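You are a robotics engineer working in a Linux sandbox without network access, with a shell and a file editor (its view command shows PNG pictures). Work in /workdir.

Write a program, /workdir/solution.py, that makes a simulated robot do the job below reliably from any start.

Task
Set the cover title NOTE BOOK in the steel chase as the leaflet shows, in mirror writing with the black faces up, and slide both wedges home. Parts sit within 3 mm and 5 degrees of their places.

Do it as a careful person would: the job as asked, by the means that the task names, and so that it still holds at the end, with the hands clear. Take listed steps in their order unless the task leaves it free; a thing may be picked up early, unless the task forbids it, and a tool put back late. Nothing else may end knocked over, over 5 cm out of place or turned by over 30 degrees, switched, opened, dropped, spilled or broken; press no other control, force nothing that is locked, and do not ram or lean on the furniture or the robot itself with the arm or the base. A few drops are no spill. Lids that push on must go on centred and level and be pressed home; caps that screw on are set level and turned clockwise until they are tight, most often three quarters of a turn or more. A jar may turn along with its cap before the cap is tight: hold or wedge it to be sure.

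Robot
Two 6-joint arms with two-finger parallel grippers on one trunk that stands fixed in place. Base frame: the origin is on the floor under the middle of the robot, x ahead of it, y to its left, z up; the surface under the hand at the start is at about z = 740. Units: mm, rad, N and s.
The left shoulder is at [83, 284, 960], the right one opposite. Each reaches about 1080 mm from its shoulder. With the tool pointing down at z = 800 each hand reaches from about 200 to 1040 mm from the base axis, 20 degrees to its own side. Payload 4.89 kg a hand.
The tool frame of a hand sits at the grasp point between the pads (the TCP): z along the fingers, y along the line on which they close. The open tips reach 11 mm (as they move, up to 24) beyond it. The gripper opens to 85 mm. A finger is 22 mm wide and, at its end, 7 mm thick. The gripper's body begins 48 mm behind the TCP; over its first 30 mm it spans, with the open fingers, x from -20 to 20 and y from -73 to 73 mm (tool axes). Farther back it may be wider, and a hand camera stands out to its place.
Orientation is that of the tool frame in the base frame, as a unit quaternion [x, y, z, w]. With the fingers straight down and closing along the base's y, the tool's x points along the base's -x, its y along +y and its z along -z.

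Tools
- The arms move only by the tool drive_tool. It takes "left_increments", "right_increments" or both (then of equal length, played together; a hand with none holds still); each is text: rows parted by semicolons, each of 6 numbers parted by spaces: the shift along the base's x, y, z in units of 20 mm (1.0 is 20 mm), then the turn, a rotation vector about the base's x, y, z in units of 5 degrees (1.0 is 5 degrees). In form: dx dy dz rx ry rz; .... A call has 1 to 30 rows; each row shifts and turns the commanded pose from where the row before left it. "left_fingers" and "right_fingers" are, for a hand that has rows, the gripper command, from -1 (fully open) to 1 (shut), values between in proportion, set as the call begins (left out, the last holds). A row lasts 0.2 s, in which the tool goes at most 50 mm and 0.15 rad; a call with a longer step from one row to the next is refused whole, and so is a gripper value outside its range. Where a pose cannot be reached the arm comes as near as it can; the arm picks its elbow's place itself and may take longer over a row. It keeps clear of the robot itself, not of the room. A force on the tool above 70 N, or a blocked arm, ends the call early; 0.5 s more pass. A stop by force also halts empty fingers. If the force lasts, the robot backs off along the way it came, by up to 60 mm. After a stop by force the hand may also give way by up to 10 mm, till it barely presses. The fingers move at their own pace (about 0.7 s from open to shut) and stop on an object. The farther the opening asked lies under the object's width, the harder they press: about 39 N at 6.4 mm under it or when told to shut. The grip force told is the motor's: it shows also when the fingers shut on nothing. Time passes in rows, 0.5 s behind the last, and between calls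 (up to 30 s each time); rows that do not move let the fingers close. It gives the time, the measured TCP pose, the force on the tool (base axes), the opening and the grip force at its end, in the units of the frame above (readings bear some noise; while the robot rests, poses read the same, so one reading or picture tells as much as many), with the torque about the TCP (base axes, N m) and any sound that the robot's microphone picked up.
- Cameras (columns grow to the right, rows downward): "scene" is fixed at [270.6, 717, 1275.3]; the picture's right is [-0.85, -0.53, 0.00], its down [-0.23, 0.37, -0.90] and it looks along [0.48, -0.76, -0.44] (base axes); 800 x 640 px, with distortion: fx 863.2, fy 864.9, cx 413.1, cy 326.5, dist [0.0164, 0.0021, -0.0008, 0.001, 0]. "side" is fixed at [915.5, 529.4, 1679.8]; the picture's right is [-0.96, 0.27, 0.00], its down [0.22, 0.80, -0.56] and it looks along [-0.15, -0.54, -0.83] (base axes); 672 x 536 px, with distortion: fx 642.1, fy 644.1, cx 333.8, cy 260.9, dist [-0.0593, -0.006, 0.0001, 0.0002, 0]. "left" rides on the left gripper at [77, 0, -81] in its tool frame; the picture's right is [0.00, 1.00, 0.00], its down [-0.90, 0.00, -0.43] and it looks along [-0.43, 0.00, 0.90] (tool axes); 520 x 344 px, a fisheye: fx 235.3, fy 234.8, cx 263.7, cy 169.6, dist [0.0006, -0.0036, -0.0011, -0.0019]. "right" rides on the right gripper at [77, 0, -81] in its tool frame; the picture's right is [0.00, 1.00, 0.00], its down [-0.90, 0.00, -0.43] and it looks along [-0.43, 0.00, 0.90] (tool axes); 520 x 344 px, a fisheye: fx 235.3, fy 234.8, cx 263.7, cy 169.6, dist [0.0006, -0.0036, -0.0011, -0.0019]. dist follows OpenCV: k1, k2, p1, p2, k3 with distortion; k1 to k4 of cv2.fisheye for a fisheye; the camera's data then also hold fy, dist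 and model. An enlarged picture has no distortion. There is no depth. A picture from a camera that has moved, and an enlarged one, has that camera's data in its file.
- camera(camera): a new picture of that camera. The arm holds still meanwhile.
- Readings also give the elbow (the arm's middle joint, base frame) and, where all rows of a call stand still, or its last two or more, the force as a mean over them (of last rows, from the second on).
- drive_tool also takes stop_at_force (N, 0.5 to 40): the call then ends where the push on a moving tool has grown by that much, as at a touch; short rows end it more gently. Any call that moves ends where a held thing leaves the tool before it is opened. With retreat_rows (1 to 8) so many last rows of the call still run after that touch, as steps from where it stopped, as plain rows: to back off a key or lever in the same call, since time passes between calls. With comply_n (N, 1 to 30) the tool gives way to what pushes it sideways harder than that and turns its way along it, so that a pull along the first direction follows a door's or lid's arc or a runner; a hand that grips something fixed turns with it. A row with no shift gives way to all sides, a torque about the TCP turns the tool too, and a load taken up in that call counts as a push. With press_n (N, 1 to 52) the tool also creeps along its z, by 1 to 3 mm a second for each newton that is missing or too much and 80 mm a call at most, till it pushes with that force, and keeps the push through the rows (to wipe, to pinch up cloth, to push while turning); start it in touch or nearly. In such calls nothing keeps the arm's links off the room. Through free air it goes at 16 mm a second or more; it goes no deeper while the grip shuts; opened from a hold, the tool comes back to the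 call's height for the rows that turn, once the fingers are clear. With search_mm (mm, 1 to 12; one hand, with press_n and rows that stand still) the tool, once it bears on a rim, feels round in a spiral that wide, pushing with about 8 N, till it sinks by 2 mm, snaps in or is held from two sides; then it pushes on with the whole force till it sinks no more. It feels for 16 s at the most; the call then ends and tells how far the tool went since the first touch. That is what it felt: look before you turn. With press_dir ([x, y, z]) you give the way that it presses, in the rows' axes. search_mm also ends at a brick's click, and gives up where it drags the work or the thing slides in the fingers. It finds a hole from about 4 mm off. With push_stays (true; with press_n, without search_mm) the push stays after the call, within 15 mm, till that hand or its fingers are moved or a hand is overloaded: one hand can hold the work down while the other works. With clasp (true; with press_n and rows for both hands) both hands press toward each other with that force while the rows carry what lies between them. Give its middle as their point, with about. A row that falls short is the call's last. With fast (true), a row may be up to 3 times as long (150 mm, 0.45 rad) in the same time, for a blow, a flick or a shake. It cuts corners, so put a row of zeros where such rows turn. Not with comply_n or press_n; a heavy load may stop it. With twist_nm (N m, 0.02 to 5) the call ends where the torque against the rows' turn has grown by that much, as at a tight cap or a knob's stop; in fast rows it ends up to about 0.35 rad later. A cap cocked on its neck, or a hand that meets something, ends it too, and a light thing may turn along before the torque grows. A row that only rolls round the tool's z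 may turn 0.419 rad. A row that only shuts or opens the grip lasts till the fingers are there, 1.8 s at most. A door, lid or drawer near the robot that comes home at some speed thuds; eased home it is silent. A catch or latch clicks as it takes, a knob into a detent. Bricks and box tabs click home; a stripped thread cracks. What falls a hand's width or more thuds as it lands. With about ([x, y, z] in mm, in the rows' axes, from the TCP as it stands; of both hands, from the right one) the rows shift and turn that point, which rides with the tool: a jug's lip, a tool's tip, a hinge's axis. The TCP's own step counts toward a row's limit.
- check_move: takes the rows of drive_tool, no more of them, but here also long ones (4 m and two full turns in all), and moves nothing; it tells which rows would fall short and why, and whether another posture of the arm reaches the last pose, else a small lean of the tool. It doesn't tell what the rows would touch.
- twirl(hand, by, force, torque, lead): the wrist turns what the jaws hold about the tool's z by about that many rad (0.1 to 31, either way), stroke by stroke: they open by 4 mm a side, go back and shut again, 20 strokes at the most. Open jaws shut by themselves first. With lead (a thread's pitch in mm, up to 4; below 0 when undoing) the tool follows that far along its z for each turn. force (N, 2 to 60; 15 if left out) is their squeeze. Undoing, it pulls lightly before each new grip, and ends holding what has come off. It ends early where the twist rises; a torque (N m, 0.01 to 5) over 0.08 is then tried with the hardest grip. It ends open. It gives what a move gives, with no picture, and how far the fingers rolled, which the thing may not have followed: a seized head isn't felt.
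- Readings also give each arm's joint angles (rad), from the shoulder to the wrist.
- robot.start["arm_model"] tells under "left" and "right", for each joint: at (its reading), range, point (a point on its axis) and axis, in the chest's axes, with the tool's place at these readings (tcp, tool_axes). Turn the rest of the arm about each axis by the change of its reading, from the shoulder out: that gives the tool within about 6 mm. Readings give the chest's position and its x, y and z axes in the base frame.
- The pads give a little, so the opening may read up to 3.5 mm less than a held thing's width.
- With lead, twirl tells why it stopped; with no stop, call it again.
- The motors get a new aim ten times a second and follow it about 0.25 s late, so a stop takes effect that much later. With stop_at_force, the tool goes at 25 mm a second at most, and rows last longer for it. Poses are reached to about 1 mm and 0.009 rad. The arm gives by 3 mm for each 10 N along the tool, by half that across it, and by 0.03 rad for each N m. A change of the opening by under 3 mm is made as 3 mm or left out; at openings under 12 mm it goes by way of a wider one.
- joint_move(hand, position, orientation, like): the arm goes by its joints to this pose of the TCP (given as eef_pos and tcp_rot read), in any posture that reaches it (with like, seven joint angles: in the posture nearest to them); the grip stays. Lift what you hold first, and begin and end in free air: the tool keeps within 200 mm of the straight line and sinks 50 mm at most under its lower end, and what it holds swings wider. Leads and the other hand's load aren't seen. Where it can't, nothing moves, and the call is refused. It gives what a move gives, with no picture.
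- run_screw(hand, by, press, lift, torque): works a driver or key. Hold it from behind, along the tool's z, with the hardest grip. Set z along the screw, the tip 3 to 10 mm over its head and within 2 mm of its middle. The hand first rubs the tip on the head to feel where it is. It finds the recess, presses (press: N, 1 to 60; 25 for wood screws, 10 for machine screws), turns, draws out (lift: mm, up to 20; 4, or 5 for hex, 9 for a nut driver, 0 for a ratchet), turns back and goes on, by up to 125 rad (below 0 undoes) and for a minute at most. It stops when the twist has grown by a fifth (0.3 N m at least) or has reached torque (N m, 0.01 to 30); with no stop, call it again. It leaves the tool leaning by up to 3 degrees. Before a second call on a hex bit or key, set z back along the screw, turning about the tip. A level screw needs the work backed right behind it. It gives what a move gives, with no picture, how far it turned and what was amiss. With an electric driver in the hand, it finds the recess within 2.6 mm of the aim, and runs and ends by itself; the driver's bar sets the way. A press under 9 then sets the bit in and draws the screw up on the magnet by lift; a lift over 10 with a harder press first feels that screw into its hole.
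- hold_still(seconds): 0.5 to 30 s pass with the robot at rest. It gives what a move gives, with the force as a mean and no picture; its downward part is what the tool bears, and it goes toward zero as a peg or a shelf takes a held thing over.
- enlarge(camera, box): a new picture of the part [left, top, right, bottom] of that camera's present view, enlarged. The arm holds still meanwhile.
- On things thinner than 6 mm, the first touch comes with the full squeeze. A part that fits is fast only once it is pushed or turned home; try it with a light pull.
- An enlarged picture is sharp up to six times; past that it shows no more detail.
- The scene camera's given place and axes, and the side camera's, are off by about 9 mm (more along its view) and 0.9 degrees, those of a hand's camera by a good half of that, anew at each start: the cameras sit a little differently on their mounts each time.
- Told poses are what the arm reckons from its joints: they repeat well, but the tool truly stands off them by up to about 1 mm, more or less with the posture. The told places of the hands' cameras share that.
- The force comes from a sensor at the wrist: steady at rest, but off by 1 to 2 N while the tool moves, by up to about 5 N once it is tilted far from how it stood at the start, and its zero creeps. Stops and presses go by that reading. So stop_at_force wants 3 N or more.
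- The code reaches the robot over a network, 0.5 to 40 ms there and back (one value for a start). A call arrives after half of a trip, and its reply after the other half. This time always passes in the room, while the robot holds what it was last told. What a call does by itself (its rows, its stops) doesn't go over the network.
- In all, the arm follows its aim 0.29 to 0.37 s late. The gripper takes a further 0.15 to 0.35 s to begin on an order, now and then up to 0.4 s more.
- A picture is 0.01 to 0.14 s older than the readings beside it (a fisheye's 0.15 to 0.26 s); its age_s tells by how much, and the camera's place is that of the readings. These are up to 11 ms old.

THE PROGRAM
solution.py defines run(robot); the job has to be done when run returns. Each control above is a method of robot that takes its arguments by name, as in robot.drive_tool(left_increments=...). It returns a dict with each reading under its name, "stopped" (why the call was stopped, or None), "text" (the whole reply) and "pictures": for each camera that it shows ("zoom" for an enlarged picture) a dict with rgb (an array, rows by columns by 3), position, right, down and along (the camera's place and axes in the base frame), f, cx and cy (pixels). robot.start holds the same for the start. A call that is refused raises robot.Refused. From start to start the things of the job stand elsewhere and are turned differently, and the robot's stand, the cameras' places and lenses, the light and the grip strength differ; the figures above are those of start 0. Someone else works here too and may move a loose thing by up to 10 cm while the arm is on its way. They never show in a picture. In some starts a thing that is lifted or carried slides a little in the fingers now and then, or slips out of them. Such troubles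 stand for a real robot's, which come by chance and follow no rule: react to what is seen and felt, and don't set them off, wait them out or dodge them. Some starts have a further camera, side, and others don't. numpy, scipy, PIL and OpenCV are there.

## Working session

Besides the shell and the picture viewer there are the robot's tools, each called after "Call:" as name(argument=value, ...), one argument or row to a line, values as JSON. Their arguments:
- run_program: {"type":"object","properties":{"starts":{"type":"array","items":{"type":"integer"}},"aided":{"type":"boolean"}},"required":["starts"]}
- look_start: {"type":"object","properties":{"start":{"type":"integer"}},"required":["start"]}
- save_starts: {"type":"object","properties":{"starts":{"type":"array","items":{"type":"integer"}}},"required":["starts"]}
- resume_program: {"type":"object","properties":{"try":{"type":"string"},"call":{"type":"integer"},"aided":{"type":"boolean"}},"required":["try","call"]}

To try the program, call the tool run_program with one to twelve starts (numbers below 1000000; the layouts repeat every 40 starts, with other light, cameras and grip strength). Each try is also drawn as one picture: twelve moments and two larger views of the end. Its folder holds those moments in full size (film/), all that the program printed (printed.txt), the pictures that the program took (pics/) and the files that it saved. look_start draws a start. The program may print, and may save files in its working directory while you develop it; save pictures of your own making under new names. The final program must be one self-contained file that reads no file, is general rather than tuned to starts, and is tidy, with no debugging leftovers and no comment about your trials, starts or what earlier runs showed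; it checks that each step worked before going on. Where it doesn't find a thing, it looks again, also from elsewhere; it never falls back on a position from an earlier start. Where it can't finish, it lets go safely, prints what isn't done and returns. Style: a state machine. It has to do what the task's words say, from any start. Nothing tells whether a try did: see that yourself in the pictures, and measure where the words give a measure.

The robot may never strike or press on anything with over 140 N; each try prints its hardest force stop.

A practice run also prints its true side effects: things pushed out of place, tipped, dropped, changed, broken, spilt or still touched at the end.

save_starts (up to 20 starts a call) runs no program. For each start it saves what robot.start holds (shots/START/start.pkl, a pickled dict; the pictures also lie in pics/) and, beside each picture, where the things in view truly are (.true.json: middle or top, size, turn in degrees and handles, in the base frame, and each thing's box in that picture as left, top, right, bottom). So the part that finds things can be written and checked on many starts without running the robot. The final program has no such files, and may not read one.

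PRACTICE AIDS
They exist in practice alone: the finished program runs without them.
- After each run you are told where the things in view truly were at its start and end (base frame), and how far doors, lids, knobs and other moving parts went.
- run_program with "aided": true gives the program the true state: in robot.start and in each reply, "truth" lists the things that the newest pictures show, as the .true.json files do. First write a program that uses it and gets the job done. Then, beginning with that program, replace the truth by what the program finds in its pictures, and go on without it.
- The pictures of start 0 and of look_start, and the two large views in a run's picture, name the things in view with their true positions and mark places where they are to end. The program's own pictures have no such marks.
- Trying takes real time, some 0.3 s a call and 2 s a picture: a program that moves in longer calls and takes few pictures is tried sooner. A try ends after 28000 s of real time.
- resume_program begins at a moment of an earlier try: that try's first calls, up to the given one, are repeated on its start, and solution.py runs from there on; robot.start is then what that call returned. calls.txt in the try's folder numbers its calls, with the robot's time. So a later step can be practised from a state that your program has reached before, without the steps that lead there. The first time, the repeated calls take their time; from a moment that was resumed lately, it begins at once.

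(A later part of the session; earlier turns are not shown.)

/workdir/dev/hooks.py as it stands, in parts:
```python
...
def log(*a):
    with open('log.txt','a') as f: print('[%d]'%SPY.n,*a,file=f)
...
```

Call:
run_program(
  starts=[0,25,16,29,27,5],
  aided=true,
)

```text
start 0: the program ran to its end; ended at 7051 s after 4034 calls; force stops 0; side effects: none; picture: runs/013_start0/film.png
truly, at the start (base frame, mm): steel chase middle [745.0, -159.0, 761.0], turned 76.0 degrees; long beech bar middle [942.0, -414.0, 759.0], turned -126.0 degrees; short beech block middle [602.0, 18.0, 759.0], turned 113.0 degrees; lead spacer middle [582.0, 215.0, 749.0], turned 80.0 degrees; brass letter e middle [954.0, 164.0, 749.0], turned -64.0 degrees; brass letter t middle [740.0, 212.0, 764.0], turned 137.0 degrees; brass letter o middle [754.0, 262.0, 764.0], turned 32.0 degrees; brass letter n middle [679.0, 168.0, 764.0], turned 118.0 degrees; lead spacer middle [859.0, 170.0, 761.0], turned -90.0 degrees; brass letter k middle [802.0, -12.0, 764.0], turned 8.0 degrees; brass letter o middle [719.0, 48.0, 764.0], turned -177.0 degrees; brass letter o middle [615.0, 263.0, 764.0], turned -25.0 degrees; brass letter b middle [805.0, 252.0, 764.0], turned 117.0 degrees; brass line rule middle [821.0, -360.0, 764.0], turned -90.0 degrees; short tapered stick middle [579.0, -257.0, 755.0], turned -60.0 degrees; long tapered stick middle [760.0, -360.0, 761.0], turned -90.0 degrees
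truly, at the end (base frame, mm): steel chase middle [745.0, -159.0, 761.0], turned 76.0 degrees; long beech bar middle [803.0, -155.0, 768.0], turned -104.0 degrees; short beech block middle [778.0, -95.0, 768.0], turned 76.0 degrees; lead spacer middle [756.0, -114.0, 768.0], turned 76.0 degrees; brass letter e middle [784.0, -139.0, 771.0], turned -104.0 degrees; brass letter t middle [779.0, -157.0, 771.0], turned -104.0 degrees; brass letter o middle [745.0, -155.0, 771.0], turned 76.0 degrees; brass letter n middle [768.0, -201.0, 771.0], turned -104.0 degrees; lead spacer middle [788.0, -122.0, 768.0], turned 76.0 degrees; brass letter k middle [751.0, -133.0, 771.0], turned -104.0 degrees; brass letter o middle [774.0, -178.0, 771.0], turned 76.0 degrees; brass letter o middle [740.0, -177.0, 771.0], turned -104.0 degrees; brass letter b middle [735.0, -196.0, 771.0], turned -104.0 degrees; brass line rule middle [762.0, -158.0, 771.0], turned -104.0 degrees; short tapered stick middle [756.0, -223.0, 768.0], turned -104.0 degrees; long tapered stick middle [717.0, -132.0, 768.0], turned -104.0 degrees

start 25: the program ran to its end; ended at 5273 s after 2950 calls; force stops 0; side effects: none; picture: runs/013_start25/film.png
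truly, at the start (base frame, mm): steel chase middle [631.0, -70.0, 761.0], turned -90.0 degrees; long beech bar middle [764.0, -390.0, 761.0], turned 96.0 degrees; short beech block middle [501.0, -191.0, 758.0], turned -51.0 degrees; lead spacer middle [490.0, 278.0, 748.0], turned 71.0 degrees; brass letter e middle [810.0, 220.0, 764.0], turned 25.0 degrees; brass letter t middle [621.0, -202.0, 764.0], turned 156.0 degrees; brass letter o middle [701.0, 199.0, 764.0], turned 75.0 degrees; brass letter n middle [572.0, 278.0, 764.0], turned -39.0 degrees; lead spacer middle [757.0, 235.0, 761.0], turned -7.0 degrees; brass letter k middle [793.0, 40.0, 764.0], turned -12.0 degrees; brass letter o middle [752.0, 305.0, 764.0], turned 24.0 degrees; brass letter o middle [492.0, 141.0, 752.0], turned 1.0 degrees; brass letter b middle [768.0, 160.0, 764.0], turned 179.0 degrees; brass line rule middle [860.0, -382.0, 744.0], turned 75.0 degrees; short tapered stick middle [514.0, -335.0, 761.0], turned -1.0 degrees; long tapered stick middle [621.0, -317.0, 761.0], turned 158.0 degrees
truly, at the end (base frame, mm): steel chase middle [631.0, -70.0, 761.0], turned -90.0 degrees; long beech bar middle [686.0, -52.0, 768.0], turned -90.0 degrees; short beech block middle [647.0, 0.0, 768.0], turned 90.0 degrees; lead spacer middle [490.0, 278.0, 748.0], turned 71.0 degrees; brass letter e middle [684.0, 171.0, 765.0], turned 174.0 degrees; brass letter t middle [621.0, -202.0, 764.0], turned 156.0 degrees; brass letter o middle [701.0, 199.0, 764.0], turned 75.0 degrees; brass letter n middle [572.0, 278.0, 764.0], turned -39.0 degrees; lead spacer middle [663.0, -24.0, 768.0], turned -90.0 degrees; brass letter k middle [793.0, 40.0, 764.0], turned -12.0 degrees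; brass letter o middle [752.0, 305.0, 764.0], turned 24.0 degrees; brass letter o middle [492.0, 141.0, 752.0], turned 1.0 degrees; brass letter b middle [768.0, 160.0, 764.0], turned 179.0 degrees; brass line rule middle [849.0, -380.0, 744.0], turned 83.0 degrees; short tapered stick middle [515.0, -335.0, 761.0], turned -1.0 degrees; long tapered stick middle [621.0, -317.0, 761.0], turned 158.0 degrees

start 16: the program ran to its end; ended at 2385 s after 1131 calls; force stops 0; side effects: none; picture: runs/013_start16/film.png
truly, at the start (base frame, mm): steel chase middle [831.0, -120.0, 761.0], turned -90.0 degrees; long beech bar middle [937.0, -422.0, 761.0], turned 94.0 degrees; short beech block middle [720.0, -278.0, 761.0], turned 139.0 degrees; lead spacer middle [676.0, -5.0, 749.0], turned -54.0 degrees; brass letter e middle [856.0, 263.0, 764.0], turned -48.0 degrees; brass letter t middle [960.0, 111.0, 764.0], turned -17.0 degrees; brass letter o middle [915.0, 107.0, 764.0], turned 34.0 degrees; brass letter n middle [739.0, 253.0, 764.0], turned -54.0 degrees; lead spacer middle [916.0, 261.0, 761.0], turned 148.0 degrees; brass letter k middle [1010.0, -25.0, 764.0], turned 55.0 degrees; brass letter o middle [1001.0, 160.0, 764.0], turned 155.0 degrees; brass letter o middle [717.0, 56.0, 764.0], turned -122.0 degrees; brass letter b middle [856.0, 90.0, 764.0], turned 96.0 degrees; brass line rule middle [858.0, -449.0, 764.0], turned 178.0 degrees; short tapered stick middle [732.0, -451.0, 761.0], turned -172.0 degrees; long tapered stick middle [860.0, -360.0, 761.0], turned -90.0 degrees
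truly, at the end (base frame, mm): steel chase middle [831.0, -120.0, 761.0], turned -90.0 degrees; long beech bar middle [886.0, -102.0, 768.0], turned 90.0 degrees; short beech block middle [847.0, -50.0, 768.0], turned 90.0 degrees; lead spacer middle [863.0, -73.0, 768.0], turned -90.0 degrees; brass letter e middle [863.0, -91.0, 771.0], turned -90.0 degrees; brass letter t middle [863.0, -110.0, 771.0], turned -90.0 degrees; brass letter o middle [915.0, 107.0, 764.0], turned 34.0 degrees; brass letter n middle [863.0, -155.0, 771.0], turned -90.0 degrees; lead spacer middle [860.0, 262.0, 761.0], turned 146.0 degrees; brass letter k middle [1010.0, -25.0, 764.0], turned 55.0 degrees; brass letter o middle [1001.0, 160.0, 764.0], turned 155.0 degrees; brass letter o middle [863.0, -131.0, 771.0], turned 90.0 degrees; brass letter b middle [856.0, 90.0, 764.0], turned 96.0 degrees; brass line rule middle [847.0, -116.0, 771.0], turned -90.0 degrees; short tapered stick middle [732.0, -451.0, 761.0], turned -172.0 degrees; long tapered stick middle [861.0, -360.0, 761.0], turned -90.0 degrees
Not done: spacer, K, O, O, B, short stick, long stick, wedge, wedge

start 29: the program ran to its end; ended at 3024 s after 1980 calls; force stops 0; side effects: none; picture: runs/013_start29/film.png
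truly, at the start (base frame, mm): steel chase middle [681.0, -220.0, 761.0], turned -90.0 degrees; long beech bar middle [865.0, -497.0, 761.0], turned -171.0 degrees; short beech block middle [536.0, -489.0, 755.0], turned -153.0 degrees; lead spacer middle [582.0, 59.0, 761.0], turned -86.0 degrees; brass letter e middle [786.0, 145.0, 764.0], turned -17.0 degrees; brass letter t middle [696.0, 146.0, 764.0], turned 162.0 degrees; brass letter o middle [810.0, 89.0, 764.0], turned 143.0 degrees; brass letter n middle [535.0, -76.0, 752.0], turned -53.0 degrees; lead spacer middle [707.0, -27.0, 761.0], turned -5.0 degrees; brass letter k middle [868.0, -91.0, 764.0], turned 82.0 degrees; brass letter o middle [743.0, 106.0, 764.0], turned -123.0 degrees; brass letter o middle [588.0, 117.0, 764.0], turned -91.0 degrees; brass letter b middle [791.0, 31.0, 764.0], turned 116.0 degrees; brass line rule middle [771.0, -460.0, 764.0], turned -90.0 degrees; short tapered stick middle [532.0, -205.0, 744.0], turned -79.0 degrees; long tapered stick middle [685.0, -553.0, 761.0], turned -159.0 degrees
truly, at the end (base frame, mm): steel chase middle [681.0, -220.0, 761.0], turned -90.0 degrees; long beech bar middle [736.0, -201.0, 768.0], turned -90.0 degrees; short beech block middle [696.0, -150.0, 768.0], turned -90.0 degrees; lead spacer middle [680.0, -173.0, 768.0], turned 90.0 degrees; brass letter e middle [714.0, -190.0, 771.0], turned -90.0 degrees; brass letter t middle [714.0, -209.0, 771.0], turned -90.0 degrees; brass letter o middle [714.0, -231.0, 771.0], turned 90.0 degrees; brass letter n middle [714.0, -255.0, 771.0], turned -90.0 degrees; lead spacer middle [714.0, -173.0, 768.0], turned 90.0 degrees; brass letter k middle [680.0, -193.0, 771.0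], turned -90.0 degrees; brass letter o middle [680.0, -216.0, 771.0], turned 90.0 degrees; brass letter o middle [680.0, -238.0, 771.0], turned 90.0 degrees; brass letter b middle [680.0, -259.0, 771.0], turned -90.0 degrees; brass line rule middle [697.0, -216.0, 771.0], turned -90.0 degrees; short tapered stick middle [451.0, -75.0, 779.0], turned 180.0 degrees; long tapered stick middle [685.0, -552.0, 761.0], turned -159.0 degrees

start 27: the program ran to its end; ended at 3686 s after 2238 calls; force stops 0; side effects: wedge is still touched; picture: runs/013_start27/film.png
truly, at the start (base frame, mm): steel chase middle [631.0, -170.0, 761.0], turned -90.0 degrees; long beech bar middle [820.0, -459.0, 761.0], turned 32.0 degrees; short beech block middle [488.0, -245.0, 755.0], turned -4.0 degrees; lead spacer middle [472.0, 131.0, 749.0], turned 133.0 degrees; brass letter e middle [766.0, 190.0, 764.0], turned -164.0 degrees; brass letter t middle [640.0, 199.0, 764.0], turned 45.0 degrees; brass letter o middle [701.0, 199.0, 764.0], turned -82.0 degrees; brass letter n middle [473.0, -9.0, 752.0], turned -46.0 degrees; lead spacer middle [631.0, 49.0, 761.0], turned 148.0 degrees; brass letter k middle [787.0, -51.0, 764.0], turned 115.0 degrees; brass letter o middle [771.0, 122.0, 764.0], turned 129.0 degrees; brass letter o middle [485.0, 177.0, 751.0], turned 169.0 degrees; brass letter b middle [634.0, 122.0, 764.0], turned 98.0 degrees; brass line rule middle [721.0, -410.0, 764.0], turned -90.0 degrees; short tapered stick middle [509.0, -413.0, 761.0], turned 134.0 degrees; long tapered stick middle [661.0, -410.0, 761.0], turned -90.0 degrees
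truly, at the end (base frame, mm): steel chase middle [631.0, -170.0, 761.0], turned -90.0 degrees; long beech bar middle [652.0, -451.0, 761.0], turned -1.0 degrees; short beech block middle [667.0, -100.0, 768.0], turned 90.0 degrees; lead spacer middle [626.0, -121.0, 768.0], turned 90.0 degrees; brass letter e middle [664.0, -141.0, 771.0], turned -90.0 degrees; brass letter t middle [664.0, -160.0, 771.0], turned -90.0 degrees; brass letter o middle [630.0, -164.0, 771.0], turned -90.0 degrees; brass letter n middle [663.0, -205.0, 771.0], turned 90.0 degrees; lead spacer middle [666.0, -123.0, 768.0], turned 90.0 degrees; brass letter k middle [630.0, -141.0, 771.0], turned -90.0 degrees; brass letter o middle [663.0, -181.0, 771.0], turned 90.0 degrees; brass letter o middle [630.0, -186.0, 771.0], turned 90.0 degrees; brass letter b middle [630.0, -207.0, 771.0], turned -90.0 degrees; brass line rule middle [647.0, -166.0, 771.0], turned -90.0 degrees; short tapered stick middle [637.0, -230.0, 768.0], turned -90.0 degrees; long tapered stick middle [586.0, -153.0, 768.0], turned -98.0 degrees

start 5: the program ran to its end; ended at 1022 s after 514 calls; force stops 0; side effects: none; picture: runs/013_start5/film.png
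truly, at the start (base frame, mm): steel chase middle [666.0, -250.0, 761.0], turned 180.0 degrees; long beech bar middle [856.0, -542.0, 761.0], turned -67.0 degrees; short beech block middle [533.0, -417.0, 755.0], turned 133.0 degrees; lead spacer middle [622.0, 21.0, 761.0], turned 119.0 degrees; brass letter e middle [760.0, 14.0, 764.0], turned 23.0 degrees; brass letter t middle [852.0, 78.0, 764.0], turned 171.0 degrees; brass letter o middle [804.0, 122.0, 764.0], turned -128.0 degrees; brass letter n middle [531.0, -60.0, 753.0], turned 63.0 degrees; lead spacer middle [682.0, -86.0, 761.0], turned -150.0 degrees; brass letter k middle [808.0, -227.0, 764.0], turned 30.0 degrees; brass letter o middle [712.0, 23.0, 764.0], turned -5.0 degrees; brass letter o middle [597.0, -367.0, 764.0], turned -53.0 degrees; brass letter b middle [708.0, 154.0, 764.0], turned 156.0 degrees; brass line rule middle [700.0, -365.0, 764.0], turned 8.0 degrees; short tapered stick middle [590.0, -516.0, 761.0], turned -44.0 degrees; long tapered stick middle [755.0, -572.0, 761.0], turned -61.0 degrees
truly, at the end (base frame, mm): steel chase middle [666.0, -250.0, 761.0], turned 180.0 degrees; long beech bar middle [648.0, -195.0, 768.0], turned 0.0 degrees; short beech block middle [596.0, -234.0, 768.0], turned 180.0 degrees; lead spacer middle [619.0, -251.0, 768.0], turned 180.0 degrees; brass letter e middle [637.0, -217.0, 771.0], turned 0.0 degrees; brass letter t middle [656.0, -217.0, 771.0], turned 0.0 degrees; brass letter o middle [684.0, -251.0, 771.0], turned 0.0 degrees; brass letter n middle [701.0, -218.0, 771.0], turned 180.0 degrees; lead spacer middle [619.0, -217.0, 768.0], turned 180.0 degrees; brass letter k middle [640.0, -251.0, 771.0], turned 0.0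 degrees; brass letter o middle [662.0, -251.0, 771.0], turned 0.0 degrees; brass letter o middle [677.0, -218.0, 771.0], turned 0.0 degrees; brass letter b middle [705.0, -251.0, 771.0], turned 0.0 degrees; brass line rule middle [662.0, -234.0, 771.0], turned 0.0 degrees; short tapered stick middle [725.0, -224.0, 768.0], turned 0.0 degrees; long tapered stick middle [647.0, -284.0, 768.0], turned 0.0 degrees
The forme is set and locked.
```

```bash
cd /workdir; for s in 0 25 16 29 27 5; do echo == $s; tail -1 runs/013_start$s/log.txt; grep TROUBLE runs/013_start$s/log.txt | cut -d' ' -f2- | sort | uniq -c; done; grep -v -e feel runs/013_start0/log.txt | grep -v '   hand' | cut -c1-150 | awk 'NR>2' | head -120
```

```text
== 0
[4034] END calls 4034 pics 1720 sim 7050.6 real 5238 cpu 324 troubles 1
      1 TROUBLE in pick : the fingers did not close on the part
== 25
[2950] END calls 2950 pics 1370 sim 5272.6 real 3966 cpu 536 troubles 4
      2 TROUBLE in carry : the part slipped out of the fingers
      1 TROUBLE in lower : the part slipped out of the fingers
      1 TROUBLE in pick : the fingers did not close on the part
== 16
[1131] END calls 1131 pics 393 sim 2385.3 real 1752 cpu 133 troubles 26
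     25 TROUBLE in inspect : no place to look from
      1 TROUBLE in pick : the fingers did not close on the part
== 29
[1980] END calls 1980 pics 868 sim 3023.5 real 2390 cpu 157 troubles 0
== 27
[2238] END calls 2238 pics 486 sim 3686.5 real 3202 cpu 295 troubles 9
      9 TROUBLE in pick : the part slipped out of the fingers
== 5
[514] END calls 514 pics 108 sim 1021.8 real 975 cpu 78 troubles 1
      1 TROUBLE in pick : the fingers did not close on the part
[47] survey [ 610. -538. 932. 298.] [ 940. -334.  56.] level 752.1 [('or', 886, -211, 821), ('or', 904, 72, 896), ('br', 754, 261, 728), ('br', 740, 2
[47] CHOOSE 0 bar [ 938.3 -416.8 764.1]
[51]    rec 2 r bar r0.81 [ 942.3 -414.3 760.2] yaw 54 face 1 tilt 13 low 740.1 | T bar d[ 0.3 -0.3 1.2] yaw-0.1 tilt 12
[51]    plan right face None merit 1.67 w 20.0 open 34 lean 13 tip [-57.7  0.  -5.6]
[55]    picked 19.9
[68]    push bar v True
[70]    at bar r0.97 [-0.2 -0. ] 0.1deg | T bar d[-0.4 -0.1 0.1] yaw-0.6 tilt 0
[70] CHOOSE 1 block [601.7 17.5 764.1]
[74]    rec 2 r block r0.86 [602.1 17.9 758.7] yaw -67 face 0 tilt 162 low 740.1 | T block d[ 0.1 -0.1 -0.3] yaw-0.1 tilt 18
[74]    plan right face None merit 2.32 w 58.0 open 72 lean 18 tip [2.7 0. 1.9]
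[79] TROUBLE in pick : the fingers did not close on the part
[84]    search
[84] CHOOSE 1 block [574.4 72.9 764.1]
[88]    rec 2 r block r0.80 [574.1 74.3 749.1] yaw -95 face 0 tilt 180 low 740.1 | T block d[0.1 0.3 0.1] yaw-0.5 tilt 0
[88]    plan right face None merit 1.84 w 30.0 open 44 lean 0 tip [ 0.  0. -5.6]
[92]    picked 30.0
[105]    push block v True
[107]    at block r0.95 [0.1 1. ] -0.7deg | T block d[-1.1 0.6 0.1] yaw-0.4 tilt 0
[107] CHOOSE 2 spacer [862.2 168.5 764.1]
[112]    rec 2 l spacer r0.93 [859.6 170.5 761.6] yaw 90 face 0 tilt 180 low 752.1 | T spacer d[0.6 0.5 0.6] yaw+0.2 tilt 0
[112]    plan left face 0 merit 2.67 w 17.0 open 31 lean 0 tip [0. 0. 3.9]
[116]    picked 16.8
[122]    rested [509.8 15.2 749.6]
[122] CHOOSE 2 spacer [509.8 15.2 749.6]
[127]    rec 2 r spacer r0.93 [508.6 15.1 749.6] yaw -90 face 1 tilt 0 low 740.1 | T spacer d[-0.4 0.1 0.6] yaw-0.0 tilt 0
[127]    plan right face None merit 2.46 w 25.0 open 39 lean 0 tip [-7.1 0. -5.8]
[131]    picked 25.2
[145]    push spacer v True
[147]    at spacer r0.97 [-0.1 0.2] -0.7deg | T spacer d[-0.1 -0.2 0.6] yaw-1.3 tilt 0
[147] CHOOSE 3 E [719.6 49.2 764.1]
[151]    rec 2 r O r0.92 [718.9 48.1 762.6] yaw -177 face 1 tilt 0 low 752.1 | T o d[-0.1 0.1 -0.4] yaw+0.3 tilt 0
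[151] CHOOSE 3 E [740.8 211.4 764.1]
[156]    rec 2 l T r0.89 [741. 212.3 762.6] yaw 137 face 1 tilt 0 low 752.1 | T t d[ 1.  0.3 -0.4] yaw-0.4 tilt 0
[156] CHOOSE 3 E [803.3 251. 764.1]
[160]    rec 2 l B r0.88 [805.4 252.1 762.6] yaw 117 face 1 tilt 0 low 752.1 | T b d[ 0.4 0.1 -0.4] yaw+0.3 tilt 0
[160] CHOOSE 3 E [754.9 261.8 764.1]
[164]    rec 2 l O r0.93 [754.9 262. 762.6] yaw -148 face 1 tilt 0 low 752.1 | T o d[ 0.9 0. -0.4] yaw+0.1 tilt 0
[164] CHOOSE 3 E [616.6 262.9 764.1]
[168]    rec 2 l O r0.93 [615.7 263.3 762.6] yaw 155 face 1 tilt 0 low 752.1 | T o d[ 0.7 0.3 -0.4] yaw+0.6 tilt 0
[168] CHOOSE 3 E [801.6 -12.3 764.1]
[173]    rec 2 r K r0.88 [802.3 -11.6 762.6] yaw 7 face 1 tilt 0 low 752.1 | T k d[ 0.3 0.4 -0.4] yaw+0.1 tilt 0
[173] CHOOSE 3 E [679.4 168.4 764.1]
[178]    rec 2 l N r0.88 [679.7 167.7 762.6] yaw 119 face 1 tilt 0 low 752.1 | T n d[ 0.7 -0.3 -0.4] yaw+0.5 tilt 0
[178] CHOOSE 3 E [943.9 168.3 764.1]
[182]    rec 2 l E r0.78 [953. 165.5 749.1] yaw -177 face 5 tilt 90 low 740.1 | T e d[-0.1 1.  0.1] yaw+66.9 tilt 90
[182]    plan left face 5 merit 2.14 w 25.0 open 39 lean 15 tip [-1.9 0. 12.1]
[186]    picked 25.2
[192]    rested [ 5.100e+02 -4.000e-01 7.491e+02]
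[192] CHOOSE 3 E [ 5.100e+02 -4.000e-01 7.491e+02]
[197]    rec 2 r E r0.85 [ 5.091e+02 -4.000e-01 7.495e+02] yaw -79 face 5 tilt 88 low 740.1 | T e d[-0.9 -0.4 0.5] yaw+10.6 tilt 90
[197]    plan right face 1 merit 1.92 w 25.0 open 39 lean 28 tip [0. 0. 5.4]
[201]    picked 25.6
[207]    rested [ 5.107e+02 -4.000e-01 7.506e+02]
[207] CHOOSE 3 E [ 5.107e+02 -4.000e-01 7.506e+02]
[211]    rec 2 r E r0.84 [510.2 -1.3 750.6] yaw 89 face 1 tilt 0 low 740.1 | T e d[-0.8 0.7 -0.4] yaw-0.7 tilt 0
[211]    plan right face None merit 2.64 w 25.0 open 39 lean 0 tip [ 5.6 0. -5.6]
[215]    picked 25.2
[228]    push E v True
[230]    at E r0.71 [0.4 0.1] 0.0deg | T e d[ 0.3 -0.6 -0.4] yaw-0.6 tilt 0
[230] CHOOSE 4 T [741. 212.3 762.6]
[235]    rec 2 l T r0.92 [740.6 212.6 762.6] yaw 137 face 1 tilt 0 low 752.1 | T t d[ 0.6 0.6 -0.4] yaw-0.4 tilt 0
[236]    plan right face 1 merit 2.51 w 20.0 open 34 lean 15 tip [ 0. -2.4 -1.2]
[240]    picked 20.4
[246]    rested [510.3 90.2 750.6]
[246] CHOOSE 4 T [510.3 90.2 750.6]
[250]    rec 2 r T r0.92 [508.8 90.8 750.6] yaw 89 face 1 tilt 0 low 740.1 | T t d[-0.2 -0.2 -0.4] yaw+0.1 tilt 0
[250]    plan right face None merit 2.63 w 25.0 open 39 lean 0 tip [ 6.  0. -5.6]
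[254]    picked 25.6
[267]    push T v True
[269]    at T r0.71 [-0.5 0.7] -1.6deg | T t d[-0.8 -0.3 -0.4] yaw-2.3 tilt 0
[269] CHOOSE 5 O [718.9 48.1 762.6]
[273]    rec 2 r O r0.89 [718.7 48.6 762.6] yaw 4 face 1 tilt 0 low 752.1 | T o d[-0.3 0.6 -0.4] yaw+0.6 tilt 0
[273]    plan right face None merit 2.64 w 25.0 open 39 lean 0 tip [ 4.3 0. -5.6]
[277]    picked 25.2
[290]    push O v True
[292]    at O r0.73 [0.3 0. ] -2.5deg | T o d[-0.2 -0.1 -0.4] yaw-3.1 tilt 0
[292] CHOOSE 6 N [679.7 167.7 762.6]
[297]    rec 2 l N r0.84 [679.6 168.2 762.6] yaw -61 face 1 tilt 0 low 752.1 | T n d[ 0.6 0.2 -0.4] yaw+0.6 tilt 0
[298]    plan right face None merit 2.64 w 25.0 open 39 lean 0 tip [-2.4 0. -5.6]
[302]    picked 25.2
[316]    push N v True
[318]    at T r0.68 [-1.3 0.3] 2.0deg | T t d[-0.1 0.9 -0.4] yaw+2.3 tilt 0
[318]    at N r0.80 [0.1 0.6] -0.3deg | T n d[-1.1 0.2 -0.4] yaw-1.0 tilt 0
[318] CHOOSE 7 rule [ 820.7 -359.7 764.1]
[322]    rec 2 r rule r0.63 [ 820.3 -359.5 762.6] yaw -90 face 1 tilt 0 low 752.1 | T rule d[-0.7 0.5 -0.4] yaw-0.1 tilt 0
[322]    plan right face None merit 2.70 w 8.0 open 22 lean 0 tip [ 0.  0. -5.6]
[326]    picked 7.9
[339]    push rule v True
[341]    at rule r0.56 [0.1 2.1] 2.4deg | T rule d[-1.6 0.6 -0.4] yaw+1.8 tilt 0
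[345]    push rule v True
[347]    at T r0.70 [-1.3 1.1] 1.2deg | T t d[-0.8 1. -0.4] yaw+0.5 tilt 0
[347]    at rule r0.56 [0. 2.4] 2.3deg | T rule d[-1.8 0.9 -0.4] yaw+1.6 tilt 0
[351]    push rule v True
[353]    at T r0.69 [-1.4 1.1] 0.6deg | T t d[-0.3 1.1 -0.4] yaw+0.1 tilt 0
[353]    at rule r0.56 [0. 2.3] 2.2deg | T rule d[-1.1 0.9 -0.4] yaw+1.7 tilt 0
[357]    push rule v True
[359]    at T r0.69 [-1.5 1.1] 0.1deg | T t d[-0.9 1.3 -0.4] yaw-0.6 tilt 0
[359]    at rule r0.56 [0. 2.4] 2.2deg | T rule d[-1.9 1. -0.4] yaw+1.5 tilt 0
[363]    push rule v True
[365]    at T r0.69 [-1.4 1.2] 0.8deg | T t d[-0.4 0.8 -0.4] yaw+0.1 tilt 0
[365]    at rule r0.56 [-0.1 2.4] 2.2deg | T rule d[-1.3 0.8 -0.4] yaw+1.5 tilt 0
[365] CHOOSE 8 spacer [582.1 215.2 764.1]
[370]    rec 2 l spacer r0.91 [582.4 214.3 749.6] yaw -100 face 0 tilt 180 low 740.1 | T spacer d[ 0.4 -0.7 0.6] yaw-0.1 tilt 0
[371]    plan right face None merit 2.61 w 17.0 open 31 lean 0 tip [0. 7.1 5.8]
[375]    picked 16.8
[388]    push spacer v True
[390]    at spacer r0.96 [0.3 1.8] -0.5deg | T spacer d[-1.6 -0.1 0.6] yaw-0.2 tilt 0
[390] CHOOSE 9 K [802.3 -11.6 762.6]
[394]    rec 2 r K r0.90 [801.7 -11.8 762.6] yaw 7 face 1 tilt 0 low 752.1 | T k d[-0.3 0.2 -0.4] yaw-0.7 tilt 0
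[394]    plan right face None merit 2.63 w 25.0 open 39 lean 0 tip [ 4.5 0. -5.6]
[398]    picked 25.2
[412]    push K v True
[414]    at spacer r0.93 [-0.1 1.7] -0.1deg | T spacer d[-1.6 0.5 0.6] yaw+0.2 tilt 0
[414]    at K r0.79 [0.5 0.5] -0.2deg | T k d[-0.8 -0.1 -0.4] yaw-0.8 tilt 0
[414] CHOOSE 10 O [754.9 262. 762.6]
[419]    rec 2 l O r0.93 [754.6 262.2 762.6] yaw -148 face 1 tilt 0 low 752.1 | T o d[ 0.6 0.2 -0.4] yaw+0.2 tilt 0
[419]    plan left face 1 merit 2.64 w 21.8 open 36 lean 0 tip [ 0.  0. -3.4]
[423]    picked 22.1
[429]    rested [510.6 119.9 750.6]
[429] CHOOSE 10 O [510.6 119.9 750.6]
```

```bash
cd /workdir; cat > dev/lg.py <<'E'
import sys,re
# lg.py run from to [all]
run=sys.argv[1]; a=int(sys.argv[2]); b=int(sys.argv[3]); allf='all' in sys.argv
for l in open('/workdir/runs/%s/log.txt'%run):
    m=re.match(r'\[(\d+)\] +(.*)',l)
    if not m or not a<=int(m[1])<=b: continue
    t=m[2]
    if not allf and t.startswith(('feel','hand','picked')): continue
    print(m[1],re.sub(r' +',' ',t)[:(400 if allf else 130)])
E
python3 dev/lg.py 013_start0 430 900 | grep -v -e ' at ' | cut -c1-110 | tail -n +20 | head -50; echo; python3 dev/lg.py 013_start25 47 420 | head -70
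```

```text
531 CHOOSE 13 short stick [ 764.8 -352.9 764.1]
535 rec 2 r long stick r0.71 [ 760.1 -359.8 761.1] yaw -90 face 1 tilt 0 low 752.1 | T stick d[-0.9 0.2 0.1] y
535 CHOOSE 13 short stick [ 582.4 -252.3 764.1]
539 rec 2 r short stick r0.69 [ 578.3 -257.4 756.2] yaw -60 face 1 tilt 11 low 740.1 | T stick d[-0.7 -0.4 1.2
541 make_room
541 CHOOSE 13 short stick [ 578.3 -257.4 756.2]
545 rec 2 r short stick r0.69 [ 577.7 -257.9 756.1] yaw -60 face 1 tilt 11 low 740.1 | T stick d[-1.3 -0.9 1.1
547 make_room
547 CHOOSE 13 short stick [ 577.7 -257.9 756.1]
551 rec 2 r short stick r0.70 [ 578.1 -257.3 756. ] yaw -60 face 1 tilt 10 low 740.1 | T stick d[-0.9 -0.3 1. 
553 make_room
553 CHOOSE 13 short stick [ 578.1 -257.3 756. ]
557 rec 2 r short stick r0.72 [ 577.9 -257.4 756. ] yaw -60 face 1 tilt 10 low 740.1 | T stick d[-1.1 -0.4 1. 
559 make_room
559 CHOOSE 13 short stick None
577 survey [ 610. -538. 932. 298.] [ 940. -334. 56.] level 752.1 [('wa', 760, -359, 4094), ('or', 886, -212, 8
577 CHOOSE 13 short stick [ 580.9 -252.5 764.1]
581 rec 2 r short stick r0.68 [ 578.1 -257.2 755.5] yaw -59 face 1 tilt 9 low 740.1 | T stick d[-0.9 -0.2 0.5]
581 plan right face None merit 2.32 w 11.7 open 26 lean 9 tip [ -5.6 -27.2 -3.7]
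599 push short stick v False
605 push short stick v True
611 push short stick u True
613 CHOOSE 14 long stick [ 760.1 -359.8 761.1]
617 rec 2 r long stick r0.71 [ 760.2 -359.3 761.1] yaw -90 face 1 tilt 0 low 752.1 | T stick d[-0.8 0.7 0.1] y
617 plan right face None merit 2.12 w 24.2 open 38 lean 0 tip [44.2 9.3 -3.7]
634 push long stick v True
640 push long stick u True
642 CHOOSE 15 wedge [ 886.6 -212.9 764.1]
646 rec 2 r wedge r0.76 [ 887.3 -211.3 762.1] yaw 92 face 0 tilt 180 low 752.1 
646 plan right face None merit 2.65 w 30.0 open 44 lean 0 tip [0. 0. 6.]
661 push wedge u False
667 push wedge u True
669 CHOOSE 16 wedge [905.2 72. 764.1]
685 search
685 CHOOSE 16 wedge [905.2 72. 764.1]
700 search
700 CHOOSE 16 wedge [904.9 71.8 764.1]
715 search
715 CHOOSE 16 wedge [904.9 71.8 764.1]
730 search
730 CHOOSE 16 wedge [904.7 72.2 764.1]
745 search
745 CHOOSE 16 wedge [904.7 72.2 764.1]
760 search
760 CHOOSE 16 wedge [905.6 72.2 764.1]
775 search
775 CHOOSE 16 wedge [905.6 72.2 764.1]
790 search
790 CHOOSE 16 wedge [905.2 72.1 764.1]
805 search

50 rec 2 r bar r0.76 [ 764.5 -390.1 762.2] yaw 97 face 0 tilt 180 low 753.2 | T bar d[ 0.5 -0.1 1.2] yaw+0.6 tilt 0
50 plan right face None merit 2.66 w 20.0 open 34 lean 0 tip [0. 0. 3.7]
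55 STOP stopped in row 14 (right hand): the held thing left the tool; the commanded pose is now the measured one
55 TROUBLE in carry : the part slipped out of the fingers
60 search
60 CHOOSE 0 bar [ 727.5 -244.2 765.2]
64 rec 2 r bar r0.80 [ 722.9 -244.8 762.2] yaw 12 face 1 tilt 0 low 753.2 | T bar d[0.9 0.2 1.2] yaw+0.4 tilt 0
64 plan right face None merit 2.66 w 20.0 open 34 lean 0 tip [ 0. 0. -3.7]
82 push bar v True
84 at bar r0.98 [-0.1 -0.3] 0.0deg | T bar d[0.7 0.9 1.2] yaw+0.3 tilt 0
84 CHOOSE 1 block [ 500.7 -190.9 765.2]
88 rec 2 r block r0.88 [ 500.7 -191.3 759.6] yaw -50 face 1 tilt 18 low 741.2 | T block d[ 0.7 -0.3 1.6] yaw+0.7 tilt 18
88 plan right face None merit 2.35 w 58.0 open 72 lean 18 tip [ 5.4 0. -3.7]
96 STOP stopped in row 7 (right hand): the held thing left the tool; the commanded pose is now the measured one
96 TROUBLE in lower : the part slipped out of the fingers
97 STOP stopped in row 3 (right hand): the held thing left the tool; the commanded pose is now the measured one
101 search
101 CHOOSE 1 block [645.4 -3.9 765.2]
105 rec 2 r block r0.75 [647.5 -4.4 769.2] yaw 90 face 1 tilt 0 low 760.2 | T block d[0.5 0.6 1.2] yaw+0.2 tilt 0
105 plan right face None merit 1.47 w 30.0 open 44 lean 0 tip [0. 0. 5.6]
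122 push block v True
125 at block r0.93 [0.2 0.2] 0.2deg | T block d[-0.4 -0.4 1.2] yaw+0.5 tilt 0
125 CHOOSE 2 spacer [757.1 234.6 765.2]
130 rec 2 l spacer r0.86 [756.2 235.2 762.7] yaw -6 face 1 tilt 0 low 753.2 | T spacer d[-0.8 0.2 1.7] yaw+0.6 tilt 0
131 plan right face 1 merit 2.37 w 17.0 open 31 lean 15 tip [ 0. 0. -1.9]
143 rested [420. 60.2 750.7]
143 CHOOSE 2 spacer [420. 60.2 750.7]
147 rec 2 r spacer r0.94 [422.2 59.9 750.7] yaw -89 face 0 tilt 180 low 741.2 | T spacer d[ 0.2 -0.1 1.7] yaw-0.4 tilt 0
147 plan right face None merit 2.40 w 25.0 open 39 lean 0 tip [-7.1 0. 5.8]
164 push spacer v True
166 at spacer r0.96 [-0.2 0.1] -0.7deg | T spacer d[0.8 1. 1.7] yaw-0.3 tilt 0
166 CHOOSE 3 E [ 621.2 -200.6 765.2]
170 rec 2 r T r0.92 [ 621.3 -202.2 763.7] yaw 157 face 1 tilt 0 low 753.2 | T t d[ 0.3 -0.2 0.7] yaw+0.7 tilt 0
170 CHOOSE 3 E [794.1 40. 765.2]
175 rec 2 l K r0.85 [793. 39.6 763.7] yaw -12 face 1 tilt 0 low 753.2 | T k d[ 0. -0.4 0.7] yaw-0.1 tilt 0
175 CHOOSE 3 E [493.4 144.7 765.2]
180 rec 2 r O r0.83 [492.2 140.9 751.7] yaw -0 face 1 tilt 0 low 741.2 | T o d[ 0.2 -0.1 0.7] yaw-1.0 tilt 0
180 CHOOSE 3 E [765.6 161.9 765.2]
185 rec 2 l B r0.85 [767.8 159.7 763.7] yaw 180 face 1 tilt 0 low 753.2 | T b d[-0.2 -0.3 0.7] yaw+0.8 tilt 0
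185 CHOOSE 3 E [700.5 198. 765.2]
189 rec 2 l O r0.92 [700.3 198.7 763.7] yaw 75 face 1 tilt 0 low 753.2 | T o d[-0.7 -0.3 0.7] yaw-0.0 tilt 0
189 CHOOSE 3 E [807.3 220.5 765.2]
193 rec 2 l E r0.89 [809.5 219.6 763.7] yaw 26 face 1 tilt 0 low 753.2 | T e d[-0.5 -0.4 0.7] yaw+1.2 tilt 0
193 plan left face 1 merit 2.65 w 18.0 open 32 lean 0 tip [ 0. 0. -3.4]
198 STOP stopped in row 8 (left hand): the held thing left the tool; the commanded pose is now the measured one
198 TROUBLE in carry : the part slipped out of the fingers
204 search
204 CHOOSE 3 E [570.3 278.9 765.2]
209 rec 2 l N r0.91 [571.4 277.5 763.7] yaw -39 face 1 tilt 0 low 753.2 | T n d[-0.6 -0.5 0.7] yaw-0.2 tilt 0
209 CHOOSE 3 E [751.2 305.5 765.2]
213 rec 2 l O r0.93 [750.9 304.9 763.7] yaw -156 face 1 tilt 0 low 753.2 | T o d[-1.1 -0.1 0.7] yaw+0.1 tilt 0
213 CHOOSE 3 E [500.1 121.3 765.2]
222 rec 2 r O r0.90 [491.9 141.1 751.7] yaw -179 face 1 tilt 0 low 741.2 | T o d[-0.1 0.1 0.7] yaw+0.1 tilt 0
222 CHOOSE 3 E [ 852.6 -384.8 765.2]
226 rec 2 r rule r0.58 [ 859.5 -382.1 745.2] yaw 75 face 2 tilt 90 low 741.2 | T rule d[ 0.4 -0.4 1.2] yaw+0.2 tilt 90
228 rec 3 r rule r0.59 [ 859.6 -381.7 745.2] yaw -105 face 4 tilt 90 low 741.2 | T rule d[0.5 0.1 1.2] yaw+0.3 tilt 90
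230 rec 4 r rule r0.59 [ 858.9 -382.1 746.5] yaw 75 face 2 tilt 96 low 741.2 | T rule d[-0.1 -0.4 2.4] yaw-0.1 tilt 90
230 plan right face 2 merit 1.60 w 23.0 open 37 lean 6 tip [24.8 1.1 1. ]
235 TROUBLE in pick : the fingers did not close on the part
240 search
240 CHOOSE 3 E [ 858.9 -382.1 746.5]
244 rec 2 r rule r0.62 [ 847.6 -379.8 745.2] yaw 83 face 2 tilt 90 low 741.2 | T rule d[-0.4 0. 1.2] yaw-0.2 tilt 90
254 search
254 CHOOSE 3 E [ 845.5 -380.6 765.2]
258 rec 2 r rule r0.62 [ 847.6 -379.8 745.2] yaw -97 face 4 tilt 90 low 741.2 | T rule d[-0.4 0.1 1.2] yaw-0.0 tilt 90
260 rec 3 r rule r0.61 [ 847.7 -379.8 745.2] yaw -97 face 4 tilt 90 low 741.2 | T rule d[-0.3 0.1 1.2] yaw+0.0 tilt 90
264 rec 4 r rule r0.64 [ 847.4 -379.6 745.2] yaw -97 face 4 tilt 90 low 741.2 | T rule d[-0.6 0.2 1.2] yaw+0.1 tilt 90
264 make_room
264 CHOOSE 3 E [ 847.4 -379.6 745.2]
268 rec 2 r rule r0.54 [ 847.5 -380.3 745.2] yaw -97 face 2 tilt 90 low 741.2 | T rule d[-2.5 -0.2 1.2] yaw+0.3 tilt 90
```

```bash
cd /workdir; python3 dev/lg.py 013_start25 268 700 | cut -c1-100 | head -40; echo; python3 dev/lg.py 013_start16 280 480 | cut -c1-110 | tail -22; echo;  python3 dev/lg.py 013_start29 440 700 | grep -v ' at ' | cut -c1-135 | head -50
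```

```text
268 rec 2 r rule r0.54 [ 847.5 -380.3 745.2] yaw -97 face 2 tilt 90 low 741.2 | T rule d[-2.5 -0.2 1
278 search
278 CHOOSE 3 E [509.6 108.7 765.2]
284 search
284 CHOOSE 3 E [687.1 169.3 765.2]
289 rec 2 l O r0.85 [700.1 199. 763.7] yaw -105 face 1 tilt 0 low 753.2 | T o d[-0.9 0. 0.7] yaw-0.0
289 CHOOSE 3 E [754.1 157.3 765.2]
293 rec 2 l B r0.90 [767.3 159.7 763.7] yaw 180 face 1 tilt 0 low 753.2 | T b d[-0.7 -0.3 0.7] yaw+0
293 CHOOSE 3 E [ 845.5 -379.1 765.2]
298 rec 2 r rule r0.63 [ 847.8 -379.9 745.2] yaw 83 face 2 tilt 90 low 741.2 | T rule d[-0.2 -0. 1.2
300 rec 3 r rule r0.60 [ 848.2 -379.7 745.2] yaw 83 face 2 tilt 90 low 741.2 | T rule d[0.2 0.2 1.2]
304 rec 4 r rule r0.57 [ 847.8 -379.5 745.2] yaw -97 face 4 tilt 90 low 741.2 | T rule d[-0.2 0.4 1.
304 CHOOSE 3 E [509.6 108.7 765.2]
310 search
310 CHOOSE 3 E [687. 169.9 765.2]
315 rec 2 l O r0.89 [700.1 198.8 763.7] yaw 75 face 1 tilt 0 low 753.2 | T o d[-0.9 -0.2 0.7] yaw-0.
315 CHOOSE 3 E [ 847.8 -379.5 745.2]
320 rec 2 r rule r0.63 [ 847.2 -380.3 745.2] yaw 83 face 2 tilt 90 low 741.2 | T rule d[-0.8 -0.4 1.
330 search
330 CHOOSE 3 E [ 847.8 -379.5 745.2]
334 rec 2 r rule r0.62 [ 847.7 -380. 745.2] yaw -97 face 4 tilt 90 low 741.2 | T rule d[-0.3 -0.1 1.
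344 search
344 CHOOSE 3 E [ 845. -380.3 765.2]
348 rec 2 r rule r0.63 [ 847.7 -379.7 745.2] yaw 83 face 2 tilt 90 low 741.2 | T rule d[-0.4 0.2 1.2
350 rec 3 r rule r0.61 [ 848. -379.7 745.2] yaw 83 face 2 tilt 90 low 741.2 | T rule d[-0. 0.2 1.2] 
354 rec 4 r rule r0.65 [ 847.9 -379.3 745.2] yaw 83 face 2 tilt 90 low 741.2 | T rule d[-0.2 0.6 1.2
354 make_room
354 CHOOSE 3 E [ 847.9 -379.3 745.2]
358 rec 2 r rule r0.59 [ 847.6 -379.8 746.1] yaw 83 face 2 tilt 93 low 741.2 | T rule d[-0.4 0.1 2.1
362 rec 3 r rule r0.59 [ 847.6 -379.9 746.4] yaw 83 face 2 tilt 94 low 741.2 | T rule d[-0.4 -0. 2.4
368 search
368 CHOOSE 3 E [507.7 111. 765.2]
374 search
374 CHOOSE 3 E [686.6 169.3 765.2]
379 rec 2 l O r0.89 [700.2 198.9 763.7] yaw 75 face 1 tilt 0 low 753.2 | T o d[-0.8 -0.1 0.7] yaw-0.
379 CHOOSE 3 E [ 845.4 -378.5 765.2]
384 rec 2 r rule r0.63 [ 847.5 -380. 745.2] yaw 83 face 2 tilt 90 low 741.2 | T rule d[-0.5 -0.1 1.2
386 rec 3 r rule r0.58 [ 848. -379.9 745.2] yaw -97 face 4 tilt 90 low 741.2 | T rule d[-0. 0. 1.2] 
390 rec 4 r rule r0.56 [ 847.7 -379.7 745.2] yaw -97 face 4 tilt 90 low 741.2 | T rule d[-0.3 0.2 1.
390 CHOOSE 3 E [507.7 111. 765.2]

407 rec 2 l B r0.89 [855.3 90.3 763.4] yaw 96 face 1 tilt 0 low 752.9 | T b d[-0.7 0.3 0.4] yaw-0.1 tilt 0
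407 CHOOSE 3 E [1068.7 -170.4 764.9]
413 rec 2 r T r0.45 [1070. -190.7 788.9] yaw -1 face 1 tilt 11 low 776.2 | T k d[ 60. -165.9 25.9] yaw-56.4 ti
415 rec 3 r T r0.43 [1069.6 -191.2 790.1] yaw 178 face 1 tilt 0 low 779.6 | T k d[ 59.6 -166.2 27.1] yaw-56.9 
417 rec 4 r B r0.42 [1066.8 -192.8 795.6] yaw -34 face 0 tilt 139 low 775.9 | T k d[ 56.3 -168.1 30.8] yaw-88.
423 search
423 CHOOSE 3 E [1227.2 93. 764.9]
424 TROUBLE in inspect : no place to look from
430 search
430 CHOOSE 3 E [856.6 71.2 764.9]
434 rec 2 l B r0.93 [856. 89.9 763.4] yaw 96 face 1 tilt 0 low 752.9 | T b d[ 0. -0.1 0.4] yaw-0.1 tilt 0
434 CHOOSE 3 E [1005.8 -23.3 764.9]
440 rec 2 r K r0.91 [1010.3 -24.9 763.4] yaw 55 face 1 tilt 0 low 752.9 | T k d[0.3 0.1 0.4] yaw+0.5 tilt 0
440 CHOOSE 3 E [913.3 107.6 764.9]
456 search
456 CHOOSE 3 E [1075.8 -198.2 764.9]
462 rec 2 r rule r0.38 [1079.6 -171.2 775.5] yaw -117 face 4 tilt 118 low 740.9 | T k d[ 70.2 -146.8 11. ] yaw
464 rec 3 r K r0.42 [1069.9 -193.7 793.2] yaw 179 face 1 tilt 45 low 773.6 | T k d[ 59.6 -168.1 29.9] yaw-55.6
466 rec 4 r T r0.51 [1071.5 -194.7 793.8] yaw 22 face 3 tilt 85 low 779.4 | T k d[ 61.4 -168.8 29.9] yaw-32.8 
466 CHOOSE 3 E [957.3 111.2 764.9]
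472 rec 2 l T r0.91 [958.9 110.8 763.4] yaw -17 face 1 tilt 0 low 752.9 | T t d[-1.1 -0.2 0.4] yaw-0.2 tilt 0
472 CHOOSE 3 E [1098.4 -66. 764.9]

440 CHOOSE 13 short stick [ 549.1 -210. 765.2]
444 rec 2 r short stick r0.82 [ 532.1 -204.3 745.1] yaw -80 face 3 tilt 90 low 741.2 | T stick d[0.1 0.7 1.1] yaw-0.5 tilt 90
444 plan right face 4 merit 1.69 w 18.0 open 26 lean 39 tip [-2.1 19.5 0. ]
454 rested [450.1 -75. 780.2]
454 CHOOSE 13 short stick [450.1 -75. 780.2]
462 search
462 CHOOSE 13 short stick [450.1 -75. 780.2]
468 search
468 CHOOSE 13 short stick [ 694.5 -554.3 765.2]
472 rec 2 r long stick r0.77 [ 686. -552.4 762.2] yaw -159 face 1 tilt 0 low 753.2 | T stick d[ 1. -0.4 1.2] yaw-0.1 tilt 0
472 CHOOSE 13 short stick [471.2 -72.5 765.2]
480 search
480 CHOOSE 13 short stick [438.2 -53.6 765.2]
486 search
486 CHOOSE 13 short stick [440.3 -97.9 765.2]
492 search
492 CHOOSE 13 short stick [440.9 -47. 765.2]
498 search
498 CHOOSE 13 short stick [439.2 -99.8 765.2]
504 search
504 CHOOSE 13 short stick [441.5 -46.6 765.2]
510 search
510 CHOOSE 13 short stick [440.2 -99.3 765.2]
516 search
516 CHOOSE 13 short stick [441.2 -46.2 765.2]
522 search
522 CHOOSE 13 short stick [ 439.5 -100.2 765.2]
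528 search
528 CHOOSE 13 short stick [440.9 -46. 765.2]
534 search
534 CHOOSE 13 short stick [ 439.2 -100.2 765.2]
540 search
540 CHOOSE 13 short stick [441.1 -46.5 765.2]
546 search
546 CHOOSE 13 short stick [439.9 -99.7 765.2]
552 search
552 CHOOSE 13 short stick [441.4 -46.6 765.2]
558 search
558 CHOOSE 13 short stick [439.9 -99.7 765.2]
564 search
564 CHOOSE 13 short stick [440.8 -46.3 765.2]
570 search
570 CHOOSE 13 short stick [ 439.6 -100.2 765.2]
576 search
576 CHOOSE 13 short stick [441.3 -46.2 765.2]
582 search
582 CHOOSE 13 short stick [439.9 -99.4 765.2]
588 search
588 CHOOSE 13 short stick [441.5 -46.6 765.2]
594 search
```

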